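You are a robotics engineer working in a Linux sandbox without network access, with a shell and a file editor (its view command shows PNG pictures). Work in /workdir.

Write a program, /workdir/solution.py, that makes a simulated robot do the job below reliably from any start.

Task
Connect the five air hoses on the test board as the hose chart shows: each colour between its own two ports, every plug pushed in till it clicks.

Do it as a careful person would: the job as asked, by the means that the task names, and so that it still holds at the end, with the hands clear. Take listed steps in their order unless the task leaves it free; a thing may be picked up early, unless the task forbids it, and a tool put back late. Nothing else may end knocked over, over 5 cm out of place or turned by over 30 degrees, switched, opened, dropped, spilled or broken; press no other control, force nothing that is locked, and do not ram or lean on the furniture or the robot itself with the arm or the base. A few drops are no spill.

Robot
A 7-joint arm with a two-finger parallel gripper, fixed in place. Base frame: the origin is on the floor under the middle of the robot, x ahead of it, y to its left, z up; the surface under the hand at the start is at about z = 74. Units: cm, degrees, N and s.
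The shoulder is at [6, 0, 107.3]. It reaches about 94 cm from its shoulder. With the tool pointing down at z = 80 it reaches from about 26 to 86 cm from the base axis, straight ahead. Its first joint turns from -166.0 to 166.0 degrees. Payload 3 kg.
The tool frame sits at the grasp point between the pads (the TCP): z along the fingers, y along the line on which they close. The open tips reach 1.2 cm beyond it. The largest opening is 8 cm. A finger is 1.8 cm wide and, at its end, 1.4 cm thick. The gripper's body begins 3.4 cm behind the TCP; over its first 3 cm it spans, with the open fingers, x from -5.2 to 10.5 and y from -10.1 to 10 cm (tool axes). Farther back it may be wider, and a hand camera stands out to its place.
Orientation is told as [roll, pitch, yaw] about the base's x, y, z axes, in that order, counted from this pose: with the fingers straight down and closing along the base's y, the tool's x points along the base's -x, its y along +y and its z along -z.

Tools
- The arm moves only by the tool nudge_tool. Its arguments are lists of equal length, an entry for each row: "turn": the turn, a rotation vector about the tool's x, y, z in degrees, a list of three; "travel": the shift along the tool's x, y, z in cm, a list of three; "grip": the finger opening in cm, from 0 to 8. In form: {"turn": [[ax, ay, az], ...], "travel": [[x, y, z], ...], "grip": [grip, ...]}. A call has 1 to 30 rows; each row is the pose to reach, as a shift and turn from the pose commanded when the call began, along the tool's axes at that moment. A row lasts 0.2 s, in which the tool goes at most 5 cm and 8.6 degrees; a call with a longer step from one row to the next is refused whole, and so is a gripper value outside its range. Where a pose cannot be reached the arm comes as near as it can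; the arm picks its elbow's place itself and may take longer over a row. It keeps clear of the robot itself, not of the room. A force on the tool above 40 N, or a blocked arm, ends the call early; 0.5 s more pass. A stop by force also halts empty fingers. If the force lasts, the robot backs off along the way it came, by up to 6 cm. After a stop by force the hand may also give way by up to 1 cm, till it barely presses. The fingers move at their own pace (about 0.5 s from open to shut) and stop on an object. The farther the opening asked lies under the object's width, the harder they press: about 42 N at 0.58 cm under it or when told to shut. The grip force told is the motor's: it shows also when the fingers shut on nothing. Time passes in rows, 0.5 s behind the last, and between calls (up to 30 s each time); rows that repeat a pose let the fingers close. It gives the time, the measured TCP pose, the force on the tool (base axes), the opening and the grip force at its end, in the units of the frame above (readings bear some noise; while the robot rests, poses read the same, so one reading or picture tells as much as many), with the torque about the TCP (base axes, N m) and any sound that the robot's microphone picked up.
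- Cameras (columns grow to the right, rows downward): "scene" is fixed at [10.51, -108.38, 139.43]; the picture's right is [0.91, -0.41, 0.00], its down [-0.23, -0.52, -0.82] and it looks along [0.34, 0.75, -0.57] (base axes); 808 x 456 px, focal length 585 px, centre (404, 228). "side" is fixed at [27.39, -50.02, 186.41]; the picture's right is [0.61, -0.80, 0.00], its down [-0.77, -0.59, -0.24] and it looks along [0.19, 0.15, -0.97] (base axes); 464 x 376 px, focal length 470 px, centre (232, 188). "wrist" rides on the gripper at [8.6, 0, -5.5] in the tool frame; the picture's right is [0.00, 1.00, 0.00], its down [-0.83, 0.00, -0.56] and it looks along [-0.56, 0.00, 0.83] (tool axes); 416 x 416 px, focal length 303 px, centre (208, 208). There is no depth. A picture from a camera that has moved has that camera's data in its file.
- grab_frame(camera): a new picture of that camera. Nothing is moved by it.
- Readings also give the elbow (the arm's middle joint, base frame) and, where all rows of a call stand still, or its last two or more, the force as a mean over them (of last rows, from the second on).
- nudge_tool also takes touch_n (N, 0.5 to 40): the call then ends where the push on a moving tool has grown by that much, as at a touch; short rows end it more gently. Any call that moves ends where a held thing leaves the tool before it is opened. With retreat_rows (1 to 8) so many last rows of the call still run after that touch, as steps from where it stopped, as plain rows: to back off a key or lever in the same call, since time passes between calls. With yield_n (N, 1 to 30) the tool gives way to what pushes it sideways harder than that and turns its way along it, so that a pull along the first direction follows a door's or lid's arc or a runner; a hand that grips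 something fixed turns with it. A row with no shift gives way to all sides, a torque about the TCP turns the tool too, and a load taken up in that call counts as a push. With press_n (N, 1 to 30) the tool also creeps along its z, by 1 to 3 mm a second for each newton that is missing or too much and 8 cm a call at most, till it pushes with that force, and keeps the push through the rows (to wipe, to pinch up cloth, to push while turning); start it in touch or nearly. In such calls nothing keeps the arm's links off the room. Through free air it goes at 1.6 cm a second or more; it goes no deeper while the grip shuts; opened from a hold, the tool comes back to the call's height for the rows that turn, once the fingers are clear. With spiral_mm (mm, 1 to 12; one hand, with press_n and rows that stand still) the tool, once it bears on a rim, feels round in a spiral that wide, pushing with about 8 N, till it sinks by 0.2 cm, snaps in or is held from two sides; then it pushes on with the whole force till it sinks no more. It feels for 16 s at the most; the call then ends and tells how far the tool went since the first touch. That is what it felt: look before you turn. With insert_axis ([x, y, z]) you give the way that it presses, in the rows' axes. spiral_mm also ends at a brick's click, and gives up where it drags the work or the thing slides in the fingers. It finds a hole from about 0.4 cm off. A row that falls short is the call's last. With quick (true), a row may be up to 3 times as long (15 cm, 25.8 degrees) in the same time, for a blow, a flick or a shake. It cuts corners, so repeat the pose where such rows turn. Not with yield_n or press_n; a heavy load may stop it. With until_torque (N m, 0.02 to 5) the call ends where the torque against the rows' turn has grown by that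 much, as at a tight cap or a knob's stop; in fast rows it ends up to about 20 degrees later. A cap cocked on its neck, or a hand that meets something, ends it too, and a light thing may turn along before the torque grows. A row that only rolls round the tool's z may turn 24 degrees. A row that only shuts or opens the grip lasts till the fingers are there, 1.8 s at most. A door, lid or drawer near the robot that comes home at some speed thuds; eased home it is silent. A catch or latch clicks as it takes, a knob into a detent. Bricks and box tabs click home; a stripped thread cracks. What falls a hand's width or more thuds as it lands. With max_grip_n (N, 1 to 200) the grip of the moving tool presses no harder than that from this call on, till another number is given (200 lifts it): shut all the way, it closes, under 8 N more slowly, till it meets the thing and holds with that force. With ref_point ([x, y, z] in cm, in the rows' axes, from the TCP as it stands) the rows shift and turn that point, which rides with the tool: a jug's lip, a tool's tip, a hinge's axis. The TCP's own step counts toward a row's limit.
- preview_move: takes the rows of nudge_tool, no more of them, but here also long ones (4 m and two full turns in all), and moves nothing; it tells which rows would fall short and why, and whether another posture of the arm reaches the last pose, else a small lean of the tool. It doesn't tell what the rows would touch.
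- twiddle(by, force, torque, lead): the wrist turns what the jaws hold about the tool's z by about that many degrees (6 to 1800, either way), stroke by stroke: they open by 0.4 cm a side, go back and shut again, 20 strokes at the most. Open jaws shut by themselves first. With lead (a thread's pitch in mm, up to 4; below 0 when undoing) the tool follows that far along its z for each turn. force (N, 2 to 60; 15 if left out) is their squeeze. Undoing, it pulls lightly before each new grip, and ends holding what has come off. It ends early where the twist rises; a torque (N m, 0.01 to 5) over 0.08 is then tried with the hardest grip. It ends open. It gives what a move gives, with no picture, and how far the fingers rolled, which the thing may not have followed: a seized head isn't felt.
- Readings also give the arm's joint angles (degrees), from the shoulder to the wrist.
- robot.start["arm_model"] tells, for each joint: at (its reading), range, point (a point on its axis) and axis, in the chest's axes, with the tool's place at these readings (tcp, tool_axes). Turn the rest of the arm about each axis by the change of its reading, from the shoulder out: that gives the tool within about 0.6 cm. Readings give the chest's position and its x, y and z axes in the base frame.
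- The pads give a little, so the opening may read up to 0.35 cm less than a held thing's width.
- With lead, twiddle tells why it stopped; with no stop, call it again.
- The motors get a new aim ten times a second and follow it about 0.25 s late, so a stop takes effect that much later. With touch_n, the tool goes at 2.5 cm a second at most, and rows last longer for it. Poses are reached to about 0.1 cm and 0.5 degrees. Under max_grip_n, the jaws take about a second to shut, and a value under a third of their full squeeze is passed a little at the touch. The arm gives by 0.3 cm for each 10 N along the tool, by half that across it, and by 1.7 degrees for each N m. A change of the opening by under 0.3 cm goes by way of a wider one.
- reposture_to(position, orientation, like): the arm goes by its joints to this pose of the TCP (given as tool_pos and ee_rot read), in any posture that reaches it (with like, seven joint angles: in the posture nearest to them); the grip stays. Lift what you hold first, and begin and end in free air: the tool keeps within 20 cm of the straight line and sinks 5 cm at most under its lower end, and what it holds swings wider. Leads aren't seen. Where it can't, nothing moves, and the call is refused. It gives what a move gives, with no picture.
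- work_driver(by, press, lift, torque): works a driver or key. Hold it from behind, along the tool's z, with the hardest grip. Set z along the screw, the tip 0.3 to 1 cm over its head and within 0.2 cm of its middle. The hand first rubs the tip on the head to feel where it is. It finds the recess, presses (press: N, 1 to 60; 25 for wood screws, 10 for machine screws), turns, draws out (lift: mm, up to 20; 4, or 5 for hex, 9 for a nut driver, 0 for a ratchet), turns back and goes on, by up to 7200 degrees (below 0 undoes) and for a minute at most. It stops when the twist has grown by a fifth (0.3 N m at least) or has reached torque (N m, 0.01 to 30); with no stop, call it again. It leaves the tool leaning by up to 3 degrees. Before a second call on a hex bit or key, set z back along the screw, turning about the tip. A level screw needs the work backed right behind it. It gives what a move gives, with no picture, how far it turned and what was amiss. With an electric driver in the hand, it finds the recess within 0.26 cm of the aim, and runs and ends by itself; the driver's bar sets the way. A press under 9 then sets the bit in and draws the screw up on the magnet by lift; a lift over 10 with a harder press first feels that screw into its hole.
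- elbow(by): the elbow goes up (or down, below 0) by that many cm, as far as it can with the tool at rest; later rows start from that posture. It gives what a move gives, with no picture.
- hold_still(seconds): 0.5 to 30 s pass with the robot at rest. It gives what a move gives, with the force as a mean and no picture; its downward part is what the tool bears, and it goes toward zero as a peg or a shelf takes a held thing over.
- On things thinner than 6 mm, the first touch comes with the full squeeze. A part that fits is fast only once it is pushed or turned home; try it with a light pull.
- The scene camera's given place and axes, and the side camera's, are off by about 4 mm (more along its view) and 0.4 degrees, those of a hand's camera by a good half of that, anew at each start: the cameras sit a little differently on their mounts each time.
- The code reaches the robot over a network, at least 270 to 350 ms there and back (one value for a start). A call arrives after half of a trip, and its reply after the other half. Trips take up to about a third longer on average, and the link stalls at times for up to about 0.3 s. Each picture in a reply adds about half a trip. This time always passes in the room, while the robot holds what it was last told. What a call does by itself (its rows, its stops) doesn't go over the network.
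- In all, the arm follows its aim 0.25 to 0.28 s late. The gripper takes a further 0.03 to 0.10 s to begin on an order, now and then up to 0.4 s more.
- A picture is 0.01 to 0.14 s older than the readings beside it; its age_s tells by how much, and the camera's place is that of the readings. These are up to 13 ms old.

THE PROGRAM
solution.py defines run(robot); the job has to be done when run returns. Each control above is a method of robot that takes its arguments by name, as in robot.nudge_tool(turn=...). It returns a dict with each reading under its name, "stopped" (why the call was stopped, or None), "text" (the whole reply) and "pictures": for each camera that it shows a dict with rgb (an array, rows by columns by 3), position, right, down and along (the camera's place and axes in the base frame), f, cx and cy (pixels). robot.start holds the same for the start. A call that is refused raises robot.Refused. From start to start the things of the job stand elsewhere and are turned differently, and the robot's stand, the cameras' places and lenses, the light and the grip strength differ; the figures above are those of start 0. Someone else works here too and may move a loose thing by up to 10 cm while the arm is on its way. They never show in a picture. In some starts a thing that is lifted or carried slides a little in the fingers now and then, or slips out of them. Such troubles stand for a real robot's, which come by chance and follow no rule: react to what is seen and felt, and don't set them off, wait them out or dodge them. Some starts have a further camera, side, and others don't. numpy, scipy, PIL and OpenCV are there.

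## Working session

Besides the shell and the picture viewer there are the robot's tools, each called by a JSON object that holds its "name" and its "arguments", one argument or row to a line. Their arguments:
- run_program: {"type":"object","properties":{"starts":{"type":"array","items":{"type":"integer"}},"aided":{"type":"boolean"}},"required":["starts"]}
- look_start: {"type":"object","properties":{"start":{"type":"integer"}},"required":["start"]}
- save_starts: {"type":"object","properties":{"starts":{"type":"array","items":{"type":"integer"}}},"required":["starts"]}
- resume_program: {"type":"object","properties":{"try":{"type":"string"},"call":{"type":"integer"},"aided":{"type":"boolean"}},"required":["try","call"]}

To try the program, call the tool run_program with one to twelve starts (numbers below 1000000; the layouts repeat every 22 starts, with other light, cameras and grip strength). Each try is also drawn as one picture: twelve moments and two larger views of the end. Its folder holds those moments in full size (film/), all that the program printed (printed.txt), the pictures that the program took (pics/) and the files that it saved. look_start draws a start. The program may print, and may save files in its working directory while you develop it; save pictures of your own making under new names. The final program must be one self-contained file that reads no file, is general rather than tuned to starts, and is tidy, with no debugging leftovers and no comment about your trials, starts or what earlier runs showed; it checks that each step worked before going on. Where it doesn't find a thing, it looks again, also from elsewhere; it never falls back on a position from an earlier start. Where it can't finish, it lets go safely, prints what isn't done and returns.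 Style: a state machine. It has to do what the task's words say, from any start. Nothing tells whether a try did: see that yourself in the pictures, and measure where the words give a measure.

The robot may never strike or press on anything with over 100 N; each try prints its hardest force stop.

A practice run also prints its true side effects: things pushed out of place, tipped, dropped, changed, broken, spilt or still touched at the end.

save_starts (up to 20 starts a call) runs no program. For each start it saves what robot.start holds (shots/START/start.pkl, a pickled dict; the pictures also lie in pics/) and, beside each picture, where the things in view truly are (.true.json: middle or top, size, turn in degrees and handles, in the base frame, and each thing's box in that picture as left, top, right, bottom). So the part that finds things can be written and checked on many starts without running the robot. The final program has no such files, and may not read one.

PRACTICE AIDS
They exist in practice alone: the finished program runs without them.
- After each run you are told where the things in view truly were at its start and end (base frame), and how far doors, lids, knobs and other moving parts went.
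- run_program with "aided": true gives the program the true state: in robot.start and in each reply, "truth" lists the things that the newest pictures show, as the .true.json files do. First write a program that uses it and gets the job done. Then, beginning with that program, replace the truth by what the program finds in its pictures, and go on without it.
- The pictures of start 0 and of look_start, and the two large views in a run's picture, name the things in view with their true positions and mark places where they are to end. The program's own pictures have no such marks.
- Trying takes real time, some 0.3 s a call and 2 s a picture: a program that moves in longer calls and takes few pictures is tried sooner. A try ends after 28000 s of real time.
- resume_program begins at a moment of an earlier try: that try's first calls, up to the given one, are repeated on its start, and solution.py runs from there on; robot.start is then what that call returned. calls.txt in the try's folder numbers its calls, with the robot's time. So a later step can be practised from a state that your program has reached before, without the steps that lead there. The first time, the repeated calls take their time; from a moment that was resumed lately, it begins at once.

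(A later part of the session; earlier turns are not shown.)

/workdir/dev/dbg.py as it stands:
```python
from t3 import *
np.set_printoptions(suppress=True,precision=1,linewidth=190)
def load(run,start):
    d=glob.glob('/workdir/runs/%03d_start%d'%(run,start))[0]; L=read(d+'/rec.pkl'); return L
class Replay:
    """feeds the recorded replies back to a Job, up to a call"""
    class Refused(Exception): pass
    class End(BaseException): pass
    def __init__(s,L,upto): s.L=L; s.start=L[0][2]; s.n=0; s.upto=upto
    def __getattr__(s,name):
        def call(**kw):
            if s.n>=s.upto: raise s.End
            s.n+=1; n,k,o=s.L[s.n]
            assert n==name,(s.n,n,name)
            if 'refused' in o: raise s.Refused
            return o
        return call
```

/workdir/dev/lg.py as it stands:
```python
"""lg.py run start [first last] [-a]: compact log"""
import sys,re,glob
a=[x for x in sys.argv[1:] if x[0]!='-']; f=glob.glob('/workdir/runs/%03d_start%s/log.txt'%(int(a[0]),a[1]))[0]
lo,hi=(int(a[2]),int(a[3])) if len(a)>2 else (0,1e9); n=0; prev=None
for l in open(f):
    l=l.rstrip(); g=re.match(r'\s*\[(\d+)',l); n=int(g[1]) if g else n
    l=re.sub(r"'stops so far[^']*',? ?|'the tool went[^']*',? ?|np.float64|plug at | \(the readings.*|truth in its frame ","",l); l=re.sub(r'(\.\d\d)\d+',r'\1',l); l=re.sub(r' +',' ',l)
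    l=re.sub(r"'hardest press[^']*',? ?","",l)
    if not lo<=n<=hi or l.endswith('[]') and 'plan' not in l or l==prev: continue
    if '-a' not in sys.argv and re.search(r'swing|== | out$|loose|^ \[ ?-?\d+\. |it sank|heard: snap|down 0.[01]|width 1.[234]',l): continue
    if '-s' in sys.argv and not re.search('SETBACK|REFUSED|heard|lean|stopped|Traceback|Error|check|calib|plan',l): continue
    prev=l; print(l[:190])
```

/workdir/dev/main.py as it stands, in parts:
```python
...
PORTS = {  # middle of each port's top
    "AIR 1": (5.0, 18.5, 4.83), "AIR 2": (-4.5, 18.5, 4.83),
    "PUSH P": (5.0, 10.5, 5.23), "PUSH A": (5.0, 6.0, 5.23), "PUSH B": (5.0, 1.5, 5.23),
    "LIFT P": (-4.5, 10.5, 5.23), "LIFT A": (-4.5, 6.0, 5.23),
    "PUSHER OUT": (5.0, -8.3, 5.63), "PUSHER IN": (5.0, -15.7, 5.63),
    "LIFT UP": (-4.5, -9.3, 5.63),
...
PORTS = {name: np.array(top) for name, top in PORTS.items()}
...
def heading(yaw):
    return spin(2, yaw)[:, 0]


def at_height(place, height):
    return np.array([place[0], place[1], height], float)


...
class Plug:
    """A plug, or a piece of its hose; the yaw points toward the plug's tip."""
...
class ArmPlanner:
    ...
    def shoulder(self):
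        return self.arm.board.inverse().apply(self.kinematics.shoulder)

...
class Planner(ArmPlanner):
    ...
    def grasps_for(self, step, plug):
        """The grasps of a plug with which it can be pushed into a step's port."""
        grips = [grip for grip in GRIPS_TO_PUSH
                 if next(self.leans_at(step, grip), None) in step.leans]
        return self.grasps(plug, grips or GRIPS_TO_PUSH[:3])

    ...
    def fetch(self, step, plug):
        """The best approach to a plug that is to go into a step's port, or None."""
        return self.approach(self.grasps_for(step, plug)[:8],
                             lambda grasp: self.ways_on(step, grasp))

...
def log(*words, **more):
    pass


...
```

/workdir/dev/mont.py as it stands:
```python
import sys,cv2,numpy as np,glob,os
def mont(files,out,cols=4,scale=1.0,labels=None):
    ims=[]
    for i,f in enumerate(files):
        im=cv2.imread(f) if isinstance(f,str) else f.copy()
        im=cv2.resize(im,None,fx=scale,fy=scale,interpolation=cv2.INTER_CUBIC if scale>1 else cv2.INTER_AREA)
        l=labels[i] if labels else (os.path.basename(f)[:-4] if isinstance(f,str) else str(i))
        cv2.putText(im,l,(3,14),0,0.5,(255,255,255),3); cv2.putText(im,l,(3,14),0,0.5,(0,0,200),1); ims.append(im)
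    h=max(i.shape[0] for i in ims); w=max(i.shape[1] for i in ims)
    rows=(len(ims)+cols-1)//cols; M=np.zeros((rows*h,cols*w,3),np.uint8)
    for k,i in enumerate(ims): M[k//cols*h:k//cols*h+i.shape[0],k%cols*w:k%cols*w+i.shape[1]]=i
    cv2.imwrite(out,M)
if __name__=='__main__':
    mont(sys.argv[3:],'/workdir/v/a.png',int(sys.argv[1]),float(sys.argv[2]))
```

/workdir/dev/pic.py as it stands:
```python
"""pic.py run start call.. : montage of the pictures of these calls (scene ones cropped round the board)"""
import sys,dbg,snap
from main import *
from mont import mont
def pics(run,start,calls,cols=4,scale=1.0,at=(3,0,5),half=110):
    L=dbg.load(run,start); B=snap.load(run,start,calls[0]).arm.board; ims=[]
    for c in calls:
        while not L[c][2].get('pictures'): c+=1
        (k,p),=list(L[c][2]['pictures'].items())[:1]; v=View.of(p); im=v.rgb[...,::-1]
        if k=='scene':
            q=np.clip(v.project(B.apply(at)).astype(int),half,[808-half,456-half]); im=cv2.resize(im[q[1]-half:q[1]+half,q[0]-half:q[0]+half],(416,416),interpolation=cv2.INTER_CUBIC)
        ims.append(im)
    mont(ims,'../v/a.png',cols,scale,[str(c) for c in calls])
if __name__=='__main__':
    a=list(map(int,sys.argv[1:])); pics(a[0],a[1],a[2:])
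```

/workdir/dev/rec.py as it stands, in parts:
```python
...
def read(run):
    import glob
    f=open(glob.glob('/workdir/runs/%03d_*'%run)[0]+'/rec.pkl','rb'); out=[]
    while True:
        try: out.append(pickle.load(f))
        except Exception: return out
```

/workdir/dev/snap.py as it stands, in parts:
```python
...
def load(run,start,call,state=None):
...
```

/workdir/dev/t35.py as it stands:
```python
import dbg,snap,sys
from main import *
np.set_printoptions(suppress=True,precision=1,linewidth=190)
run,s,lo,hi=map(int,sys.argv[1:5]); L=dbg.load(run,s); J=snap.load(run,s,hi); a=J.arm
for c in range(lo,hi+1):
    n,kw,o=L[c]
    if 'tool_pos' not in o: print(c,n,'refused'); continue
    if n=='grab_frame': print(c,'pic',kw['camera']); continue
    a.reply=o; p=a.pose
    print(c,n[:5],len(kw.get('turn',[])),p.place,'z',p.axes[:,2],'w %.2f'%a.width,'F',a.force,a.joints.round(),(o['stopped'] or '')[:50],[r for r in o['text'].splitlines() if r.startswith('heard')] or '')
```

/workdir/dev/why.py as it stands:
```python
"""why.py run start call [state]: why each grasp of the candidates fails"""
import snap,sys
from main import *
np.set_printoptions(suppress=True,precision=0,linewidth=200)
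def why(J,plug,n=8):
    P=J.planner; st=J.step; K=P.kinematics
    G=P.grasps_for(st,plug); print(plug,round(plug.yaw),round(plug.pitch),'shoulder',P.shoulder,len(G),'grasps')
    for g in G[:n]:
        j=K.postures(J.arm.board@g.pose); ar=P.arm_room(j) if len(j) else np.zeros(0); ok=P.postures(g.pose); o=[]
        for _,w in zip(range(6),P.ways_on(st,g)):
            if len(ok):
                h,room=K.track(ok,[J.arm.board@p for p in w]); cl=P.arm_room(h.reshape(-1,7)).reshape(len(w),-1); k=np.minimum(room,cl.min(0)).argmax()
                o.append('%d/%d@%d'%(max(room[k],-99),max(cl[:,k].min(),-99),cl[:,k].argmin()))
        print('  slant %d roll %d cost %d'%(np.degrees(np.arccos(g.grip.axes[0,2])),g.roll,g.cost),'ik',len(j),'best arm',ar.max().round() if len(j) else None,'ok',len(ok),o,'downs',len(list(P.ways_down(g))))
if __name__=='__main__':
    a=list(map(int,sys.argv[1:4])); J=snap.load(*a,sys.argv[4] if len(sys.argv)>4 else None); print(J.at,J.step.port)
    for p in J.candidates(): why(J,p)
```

```bash
cd /workdir/dev; export OMP_NUM_THREADS=1; python why.py 35 126 346; python why.py 35 126 550;  python why.py 35 110 290 | head -8; python t35.py 35 130 226 227 | cut -c1-150; python t35.py 35 130 268 269 | cut -c1-150; python -c "
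import pic
pic.pics(35,130,[225,228,267,270],at=(7,-32,3),half=70)"
```

```text
(345, 'find_hose') PUSH P
blue plug at [16. 40.  1.] 28 0 shoulder [-30.  34.  33.] 0 grasps
(527, 'find_plug') PUSH P
blue plug at [21. 32.  1.] 1 0 shoulder [-30.  34.  33.] 4 grasps
  slant 42 roll 0 cost 1 ik 24 best arm 8.0 ok 0 [] downs 9
  slant 46 roll 0 cost 5 ik 56 best arm 31.0 ok 10 ['-13/8@0', '-23/8@0', '-35/8@0', '-7/8@0', '-45/8@0', '-41/8@0'] downs 9
  slant 49 roll 0 cost 6 ik 64 best arm 33.0 ok 18 ['-11/4@0', '-21/4@0', '-33/4@0', '-6/4@0', '-42/4@0', '-39/4@0'] downs 9
  slant 55 roll 0 cost 8 ik 72 best arm 36.0 ok 27 ['-13/7@0', '-21/7@0', '-33/7@0', '-9/7@0', '-42/7@0', '-39/7@0'] downs 9
(290, 'inspect') PUSH P
blue plug at [25. 28.  1.] -10 10 shoulder [-30.  29.  33.] 6 grasps
  slant 46 roll 0 cost 0 ik 78 best arm 37.0 ok 34 ['-5/7@0', '-2/7@0', '-1/7@0', '-7/7@0', '0/7@0', '0/7@0'] downs 9
  slant 42 roll 0 cost 1 ik 63 best arm 36.0 ok 27 ['-8/4@0', '-3/4@0', '0/4@0', '-12/4@0', '1/4@0', '0/4@0'] downs 9
  slant 37 roll 0 cost 3 ik 58 best arm 32.0 ok 17 ['-26/9@0', '-28/7@0', '-18/7@0', '-20/9@0', '-12/7@0', '-5/7@0'] downs 9
  slant 46 roll 0 cost 5 ik 80 best arm 38.0 ok 34 ['-6/7@0', '-3/7@0', '-1/7@0', '-8/7@0', '0/7@0', '-1/7@0'] downs 9
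  slant 49 roll 0 cost 6 ik 93 best arm 40.0 ok 57 ['8/29@0', '8/29@0', '8/29@0', '8/26@35', '8/29@0', '8/29@0'] downs 9
  slant 55 roll 0 cost 8 ik 88 best arm 42.0 ok 57 ['15/14@35'] downs 9
226 nudge 5 [  6.9 -34.5   3.5] z [ 0.  0. -1.] w 3.18 F [0.2 0.1 0.1] [  44.   53.   -2.   82.    2.   45. -129.]  
227 nudge 8 [  7.1 -34.7   1.8] z [ 0. -0. -1.] w 3.19 F [-1.   0.   2.2] [  44.   55.   -1.   81.    2.   44. -129.] stopped in row 7: the force on t
268 nudge 5 [  7.8 -28.4   3.6] z [-0.  0. -1.] w 3.17 F [-0.2 -0.   0.2] [  58.   48.  -14.   94.   16.   40. -124.]  
269 nudge 8 [  8.2 -28.5   1.7] z [ 0.  0. -1.] w 3.16 F [-1.   0.8  2.3] [  58.   51.  -13.   92.   16.   39. -123.] stopped in row 8: the force on t
```

View /workdir/v/a.png

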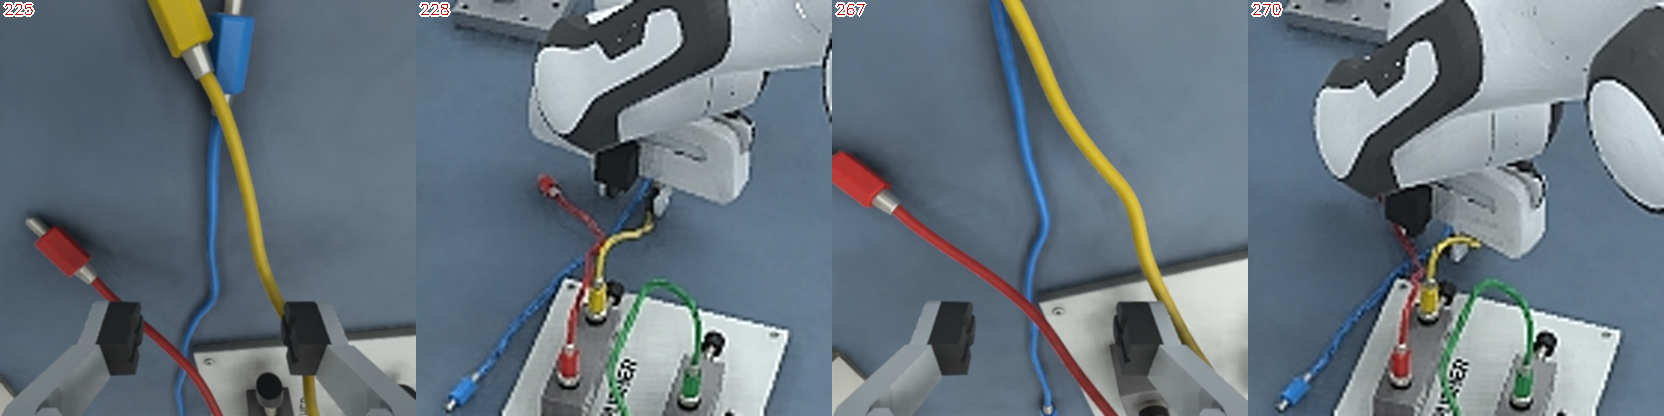

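```bash
cd /workdir/dev; export OMP_NUM_THREADS=1; cat t24.py | head -30; python t24.py 35 | cut -c1-150
```

```text
import re,glob,sys,numpy as np,collections
out=collections.defaultdict(list)
for d in sorted(sum([glob.glob('/workdir/runs/%03d_start*'%int(r)) for r in sys.argv[1:]],[])):
    step=None; lay={}
    for l in open(d+'/log.txt'):
        m=re.search(r'== \w+ [\d.]+ (.*)',l)
        if m: step=m[1]
        m=re.search(r'lay (\w+) plug at \[(.*?)\] (\S+)',l)
        if m: lay[m[1]]=(step,np.array(m[2].split(),float)[:2].round(),round(float(m[3])))
        m=re.search(r'close \[(.*?)\] (\S+) (\S+)',l)
        if m and step in('AIR 1','AIR 2','LIFT A','PUSH A','PUSH B'):
            c={'A':'blue'}.get(step[0]) or {'LIFT A':'green','PUSH A':'red','PUSH B':'yellow'}[step]
            if c in lay: s,p,y=lay.pop(c); out[s].append('%s:(%d,%d)%d>(%d,%d)%d/%d'%(d.split('start')[1],*p,y,*np.round(np.array(m[1].split(),float)[:2]),float(m[2]),float(m[3])))
for k,v in out.items(): print(k,' '.join(v))
LIFT P 110:(15,28)10>(17,26)11/17 111:(15,28)10>(17,26)13/16 126:(15,28)10>(17,26)12/14 127:(15,28)10>(16,26)12/16 128:(15,28)10>(17,26)19/9 129:(15,2
LIFT UP 110:(-8,-36)-88>(-7,-37)-88/18 111:(-8,-36)-88>(-7,-37)-88/16 126:(-8,-36)-88>(-7,-37)-88/18 127:(-8,-36)-88>(-7,-37)-87/16 128:(-8,-36)-88>(-
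PUSHER OUT 110:(15,-33)-30>(13,-34)-57/20 111:(15,-33)-30>(17,-32)-46/8 126:(15,-33)-30>(17,-32)-46/13 127:(13,-34)-38>(15,-34)-53/17 128:(7,-35)-48>(
PUSHER IN 110:(6,-42)-69>(6,-43)-76/11 111:(6,-42)-69>(6,-43)-76/15 126:(1,-42)-86>(0,-43)-97/14 127:(6,-42)-69>(5,-43)-76/12 129:(6,-42)-69>(6,-44)-7
```

```bash
cd /workdir/dev; export OMP_NUM_THREADS=1; for s in 110 111 126 127 128 129 130 131; do echo "== $s"; python - $s <<'EOF'
import re,sys
t=open('/workdir/runs/035_start%s/log.txt'%sys.argv[1]).read().splitlines(); step=None; out=[]
for l in t:
    m=re.search(r'\[(\d+)\] == (\w+) [\d.]+ (.*)',l)
    if m: step=m[3]
    m=re.search(r'\[(\d+)\] +lay (\w+) plug at \[(.*?)\] (\S+)',l)
    if m and step in('AIR 1','PUSHER OUT'): out.append('LAY@%s %s %s %d'%(m[1],m[2],m[3].split()[:2],float(m[4])))
    m=re.search(r'close \[(.*?)\] (\S+) (\S+)',l)
    if m and step in('PUSH P','PUSH A','PUSH B'): out.append('%s(%d,%d)%d/%d'%(step[-1],*[round(float(x)) for x in m[1].split()[:2]],float(m[2]),float(m[3])))
print(' '.join(out).replace("'",""))
EOF
done; cat > t42.py <<'EOF'
import snap,sys,re
from main import *
for s in (126,110,111,129):
    t=open('/workdir/runs/035_start%d/log.txt'%s).read(); c=int(re.search(r'\[(\d+)\] == (?:inspect|find_hose) \S+ PUSH P',t)[1])
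    J=snap.load(35,s,c); P=J.planner; st=J.step; A=PORTS['AIR 1']; print(s,P.shoulder.round()); rows=[]
    for b in (85,75,65,55,45,35,25,15,5,-5):
        row=''
        for dy in (-45,-30,-20,-10,0,10,20):
            p=Plug('blue',at_height(A+24.5*heading(b),.75),b+dy,5); P.loose=[p]
            a=P.fetch(st,p); row+=' %3d'%a.cost if a else ('   .' if P.grasps_for(st,p) else '   x')
        print('%3d'%b,row)
EOF
python t42.py | pr -2 -t -w 100 -l 22
```

```text
== 110
LAY@221 red [15.2, -32.8] -30 LAY@253 blue [15.2, 43.] 30 P(17,41)33/11 P(25,29)-10/9 A(13,-34)-57/20 B(6,-43)-76/11
== 111
LAY@194 red [15.2, -32.8] -30 LAY@225 blue [17., 42.1] 22 P(18,29)-21/0 A(17,-32)-46/8 B(6,-43)-76/15
== 126
LAY@234 red [15.2, -32.8] -30 LAY@292 blue [15.2, 43.] 30 P(9,36)42/21 P(21,35)7/0 P(22,33)5/0 P(18,37)21/7 P(12,34)30/26 P(21,32)0/0 P(15,32)11/20 P(19,37)18/7 A(17,-32)-46/13 A(19,-26)-52/12 B(0,-43)-97/14
== 127
LAY@190 red [13.3, -33.5] -37 LAY@221 blue [15.2, 43.] 30 P(14,40)25/0 A(15,-34)-53/17 B(5,-43)-76/12
== 128
LAY@456 red [6.9, -34.7] -47 LAY@489 blue [15.2, 43.] 30 P(16,41)26/5 A(13,-26)-10/0 A(2,-32)-68/23
== 129
LAY@252 red [13.3, -33.5] -37 LAY@312 blue [15.2, 43.] 30 P(14,40)27/0 P(17,36)19/12 A(13,-31)-39/14 A(13,-31)-33/23 B(6,-44)-75/13
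== 130
LAY@199 red [13.3, -33.5] -37 LAY@343 blue [15.2, 43.] 30 P(17,43)41/8 A(7,-36)-76/23 B(8,-43)-70/0 A(7,-36)-80/0 B(-3,-41)-114/14
== 131
LAY@197 red [15.2, -32.8] -30 LAY@228 blue [15.2, 43.] 30 P(10,44)51/0 A(24,-24)-10/7 A(24,-24)-10/9 B(6,-43)-76/16
126 [-30.  34.	33.]				  111 [-42.   0.  33.]
 85    x   x   x   .   .  11   .		   85	 x   x	 x   .	 8   .	 .
 75    7   4   2   7   4   .   .		   75	-1  -2	-3   3	 x   x	 x
 65    .   x   x   x   x   x   x		   65	-5   x	 x   x	 x   .	 .
 55    2   3   3   2   x   x   x		   55	-8  -5	-5  -2	 4   .	 .
 45    0   5   2   1   1   2   0		   45	-9  -8	-6  -2	 3   .	 .
 35    0   3   3   2   3   2   2		   35	-9  -7	-8  -1	 3   .	 .
 25    2   .   0   0   2   x   x		   25	-9  -7	-7  -4	-2   .	 .
 15   -3   0   5   x   x   x   x		   15	-9  -6	-7  -7	-8  -8	-5
  5    x   x   x   x   x   x   x		    5	-8  -5	-4  -9	-9  -9	-8
 -5    x   x   x   x   x   x   x		   -5	-9  -1	 0  -9	-9  -9	-8
110 [-30.  29.	33.]				  129 [-42.  24.  33.]
 85    x   x   x   x   .   8   .		   85	 4   .	 0   9	 .   .	 .
 75    4   .   x   x   4   4   .		   75	 0   3	 2   4	 .   .	 .
 65    4   4   9   8   x   x   .		   65	21   0	 0   0	 8   .	 .
 55   18  28  24  24  26   8   7		   55	-2   0	-1   0	 7   .	 .
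 45    0   5   7   2   4   5   .		   45	-1  -2	-3   0	 6   .	 .
 35    1   7   2   2   6   4   3		   35	 0   0	-1   0	 6   .	 .
 25   -2   3   0   1   4   5   3		   25	-1  -2	-2   0	 5   .	 .
 15   -7   2   0   x   x   x   x		   15	 0  -1	-3  -3	 6   x	 x
  5   -9  -2   .   .   x   x   x		    5	-3  -3	-3  -4	 .   .	 x
 -5    x   x   x   x   x   x   x		   -5	 x   x	 x   x	 x   x	 x
```

```bash
cd /workdir/dev; export OMP_NUM_THREADS=1; python lg.py 35 128 -a | cut -c1-190 | sed 's/; the commanded.*//' | grep -B14 -A12 "found no way for" | grep -v "loose\|== "; grep -h -B3 -A3 "REFUSED\|efused" ../runs/035_*/log.txt | cut -c1-260 | head -20
```

```text
[297] SETBACK the arm stopped short: stopped in row 4: the held thing left the tool
[300] out
[306] plan ['blue [15.6 27.6 0.9]'] ('blue [15.6 27.6 0.9]', (-1.4), (8.33)) []
[306] swing [-40. -32. 138. 78. -11. 89. -70.] [[ 16. -13. 76. 103. -17. 55. -133.]
 [ 89. -4. 15. 138. 4. 34. -188.]] 686.3
 REFUSED reposture_to it found no way there; nothing moved
[309] swing [-40. -32. 138. 78. -11. 89. -70.] [[ 16. -13. 76. 103. -17. 55. -133.]
 [ 89. -4. 15. 138. 4. 34. -188.]] 686.3
 REFUSED reposture_to it found no way there; nothing moved
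[313] SETBACK found no way for the arm
[317] out
[320] swing [-38. -30. 138. 80. -12. 89. -70.] [[ 0. -3. 101. 87. -39. 85. -62.]
 [ 56. 14. 65. 104. -39. 94. -47.]] 698.2
 REFUSED reposture_to it found no way there; nothing moved
[323] swing [-38. -30. 138. 80. -12. 89. -70.] [[ 0. -3. 101. 87. -39. 85. -62.]
 [ 56. 14. 65. 104. -39. 94. -47.]] 698.2
 REFUSED reposture_to it found no way there; nothing moved
[326] swing [-38. -30. 138. 80. -12. 89. -70.] [[ -4. 2. 108. 87. -43. 88. -60.]
 [ 47. 23. 79. 103. -47. 99. -42.]] 698.2
[75]   held 0.06 0.04 1.38
[75] == carry 171.5 LIFT UP
[76]   swing [ 108.   -4. -108.  103.   -8.   76.   96.] [[ -4.  43. -84.  85.  29.  80.  21.]] 190.7
  REFUSED reposture_to it found no way there; nothing moved
[79]   lay green plug at [ -7.7 -35.6   0.9] -87.5
[81] == push 221.8 LIFT UP
[82]   held 0.04 0.04 1.37
--
[306] == inspect 686.3 AIR 2
[306]   swing [-40. -32. 138.  78. -11.  89. -70.] [[  16.  -13.   76.  103.  -17.   55. -133.]
 [  89.   -4.   15.  138.    4.   34. -188.]] 686.3
  REFUSED reposture_to it found no way there; nothing moved
  REFUSED reposture_to it found no way there; nothing moved
  REFUSED reposture_to it found no way there; nothing moved
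[309]   swing [-40. -32. 138.  78. -11.  89. -70.] [[  16.  -13.   76.  103.  -17.   55. -133.]
 [  89.   -4.   15.  138.    4.   34. -188.]] 686.3
  REFUSED reposture_to it found no way there; nothing moved
  REFUSED reposture_to it found no way there; nothing moved
  REFUSED reposture_to it found no way there; nothing moved
[313] SETBACK found no way for the arm
```

```bash
cd /workdir; ls; ls dev; wc -l dev/p*.py
```

```text
dev
pics
runs
shots
solution.py
start0
v
__pycache__
ba0.py
board0.py
boards.pkl
build.sh
charts.pkl
close.pkl
close.py
dbg.py
dry.py
e1.py
e2.py
ed.py
exp1.py
heldset.py
ikm.py
ins.pkl
ins.py
k1.py
k2.py
k3.py
kin0.py
lay.py
lays.pkl
lays.py
lg.py
lib0.py
main.py
mont.py
o1.txt
o2.txt
old
ortho.py
p1_geometry.py
p2_arm.py
p3_board.py
p4_plugs.py
p5_room.py
p6_plan.py
p7_job.py
pic.py
rec.py
res.py
resnap.py
scen.py
sheet.py
show.py
show3.sh
snap.py
sol_wrap.py
syn.py
t1.py
t10.py
t11.py
t12.py
t13.py
t14.py
t15.py
t16.py
t17.py
t18.py
t19.py
t20.py
t21.py
t22.py
t23.py
t24.py
t25.py
t26.py
t27.py
t27_19.pkl
t27_21.pkl
t28.py
t3.py
t30.py
t31.py
t32.py
t33.py
t34.py
t35.py
t36.py
t37.py
t38.py
t39.py
t4.py
t40.py
t41.py
t42.py
t5.py
t6.py
t7.py
t8.py
t9.py
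why.py
wrap.py
   282 dev/p1_geometry.py
   146 dev/p2_arm.py
   121 dev/p3_board.py
   322 dev/p4_plugs.py
   226 dev/p5_room.py
   503 dev/p6_plan.py
   555 dev/p7_job.py
    15 dev/pic.py
  2170 total
```

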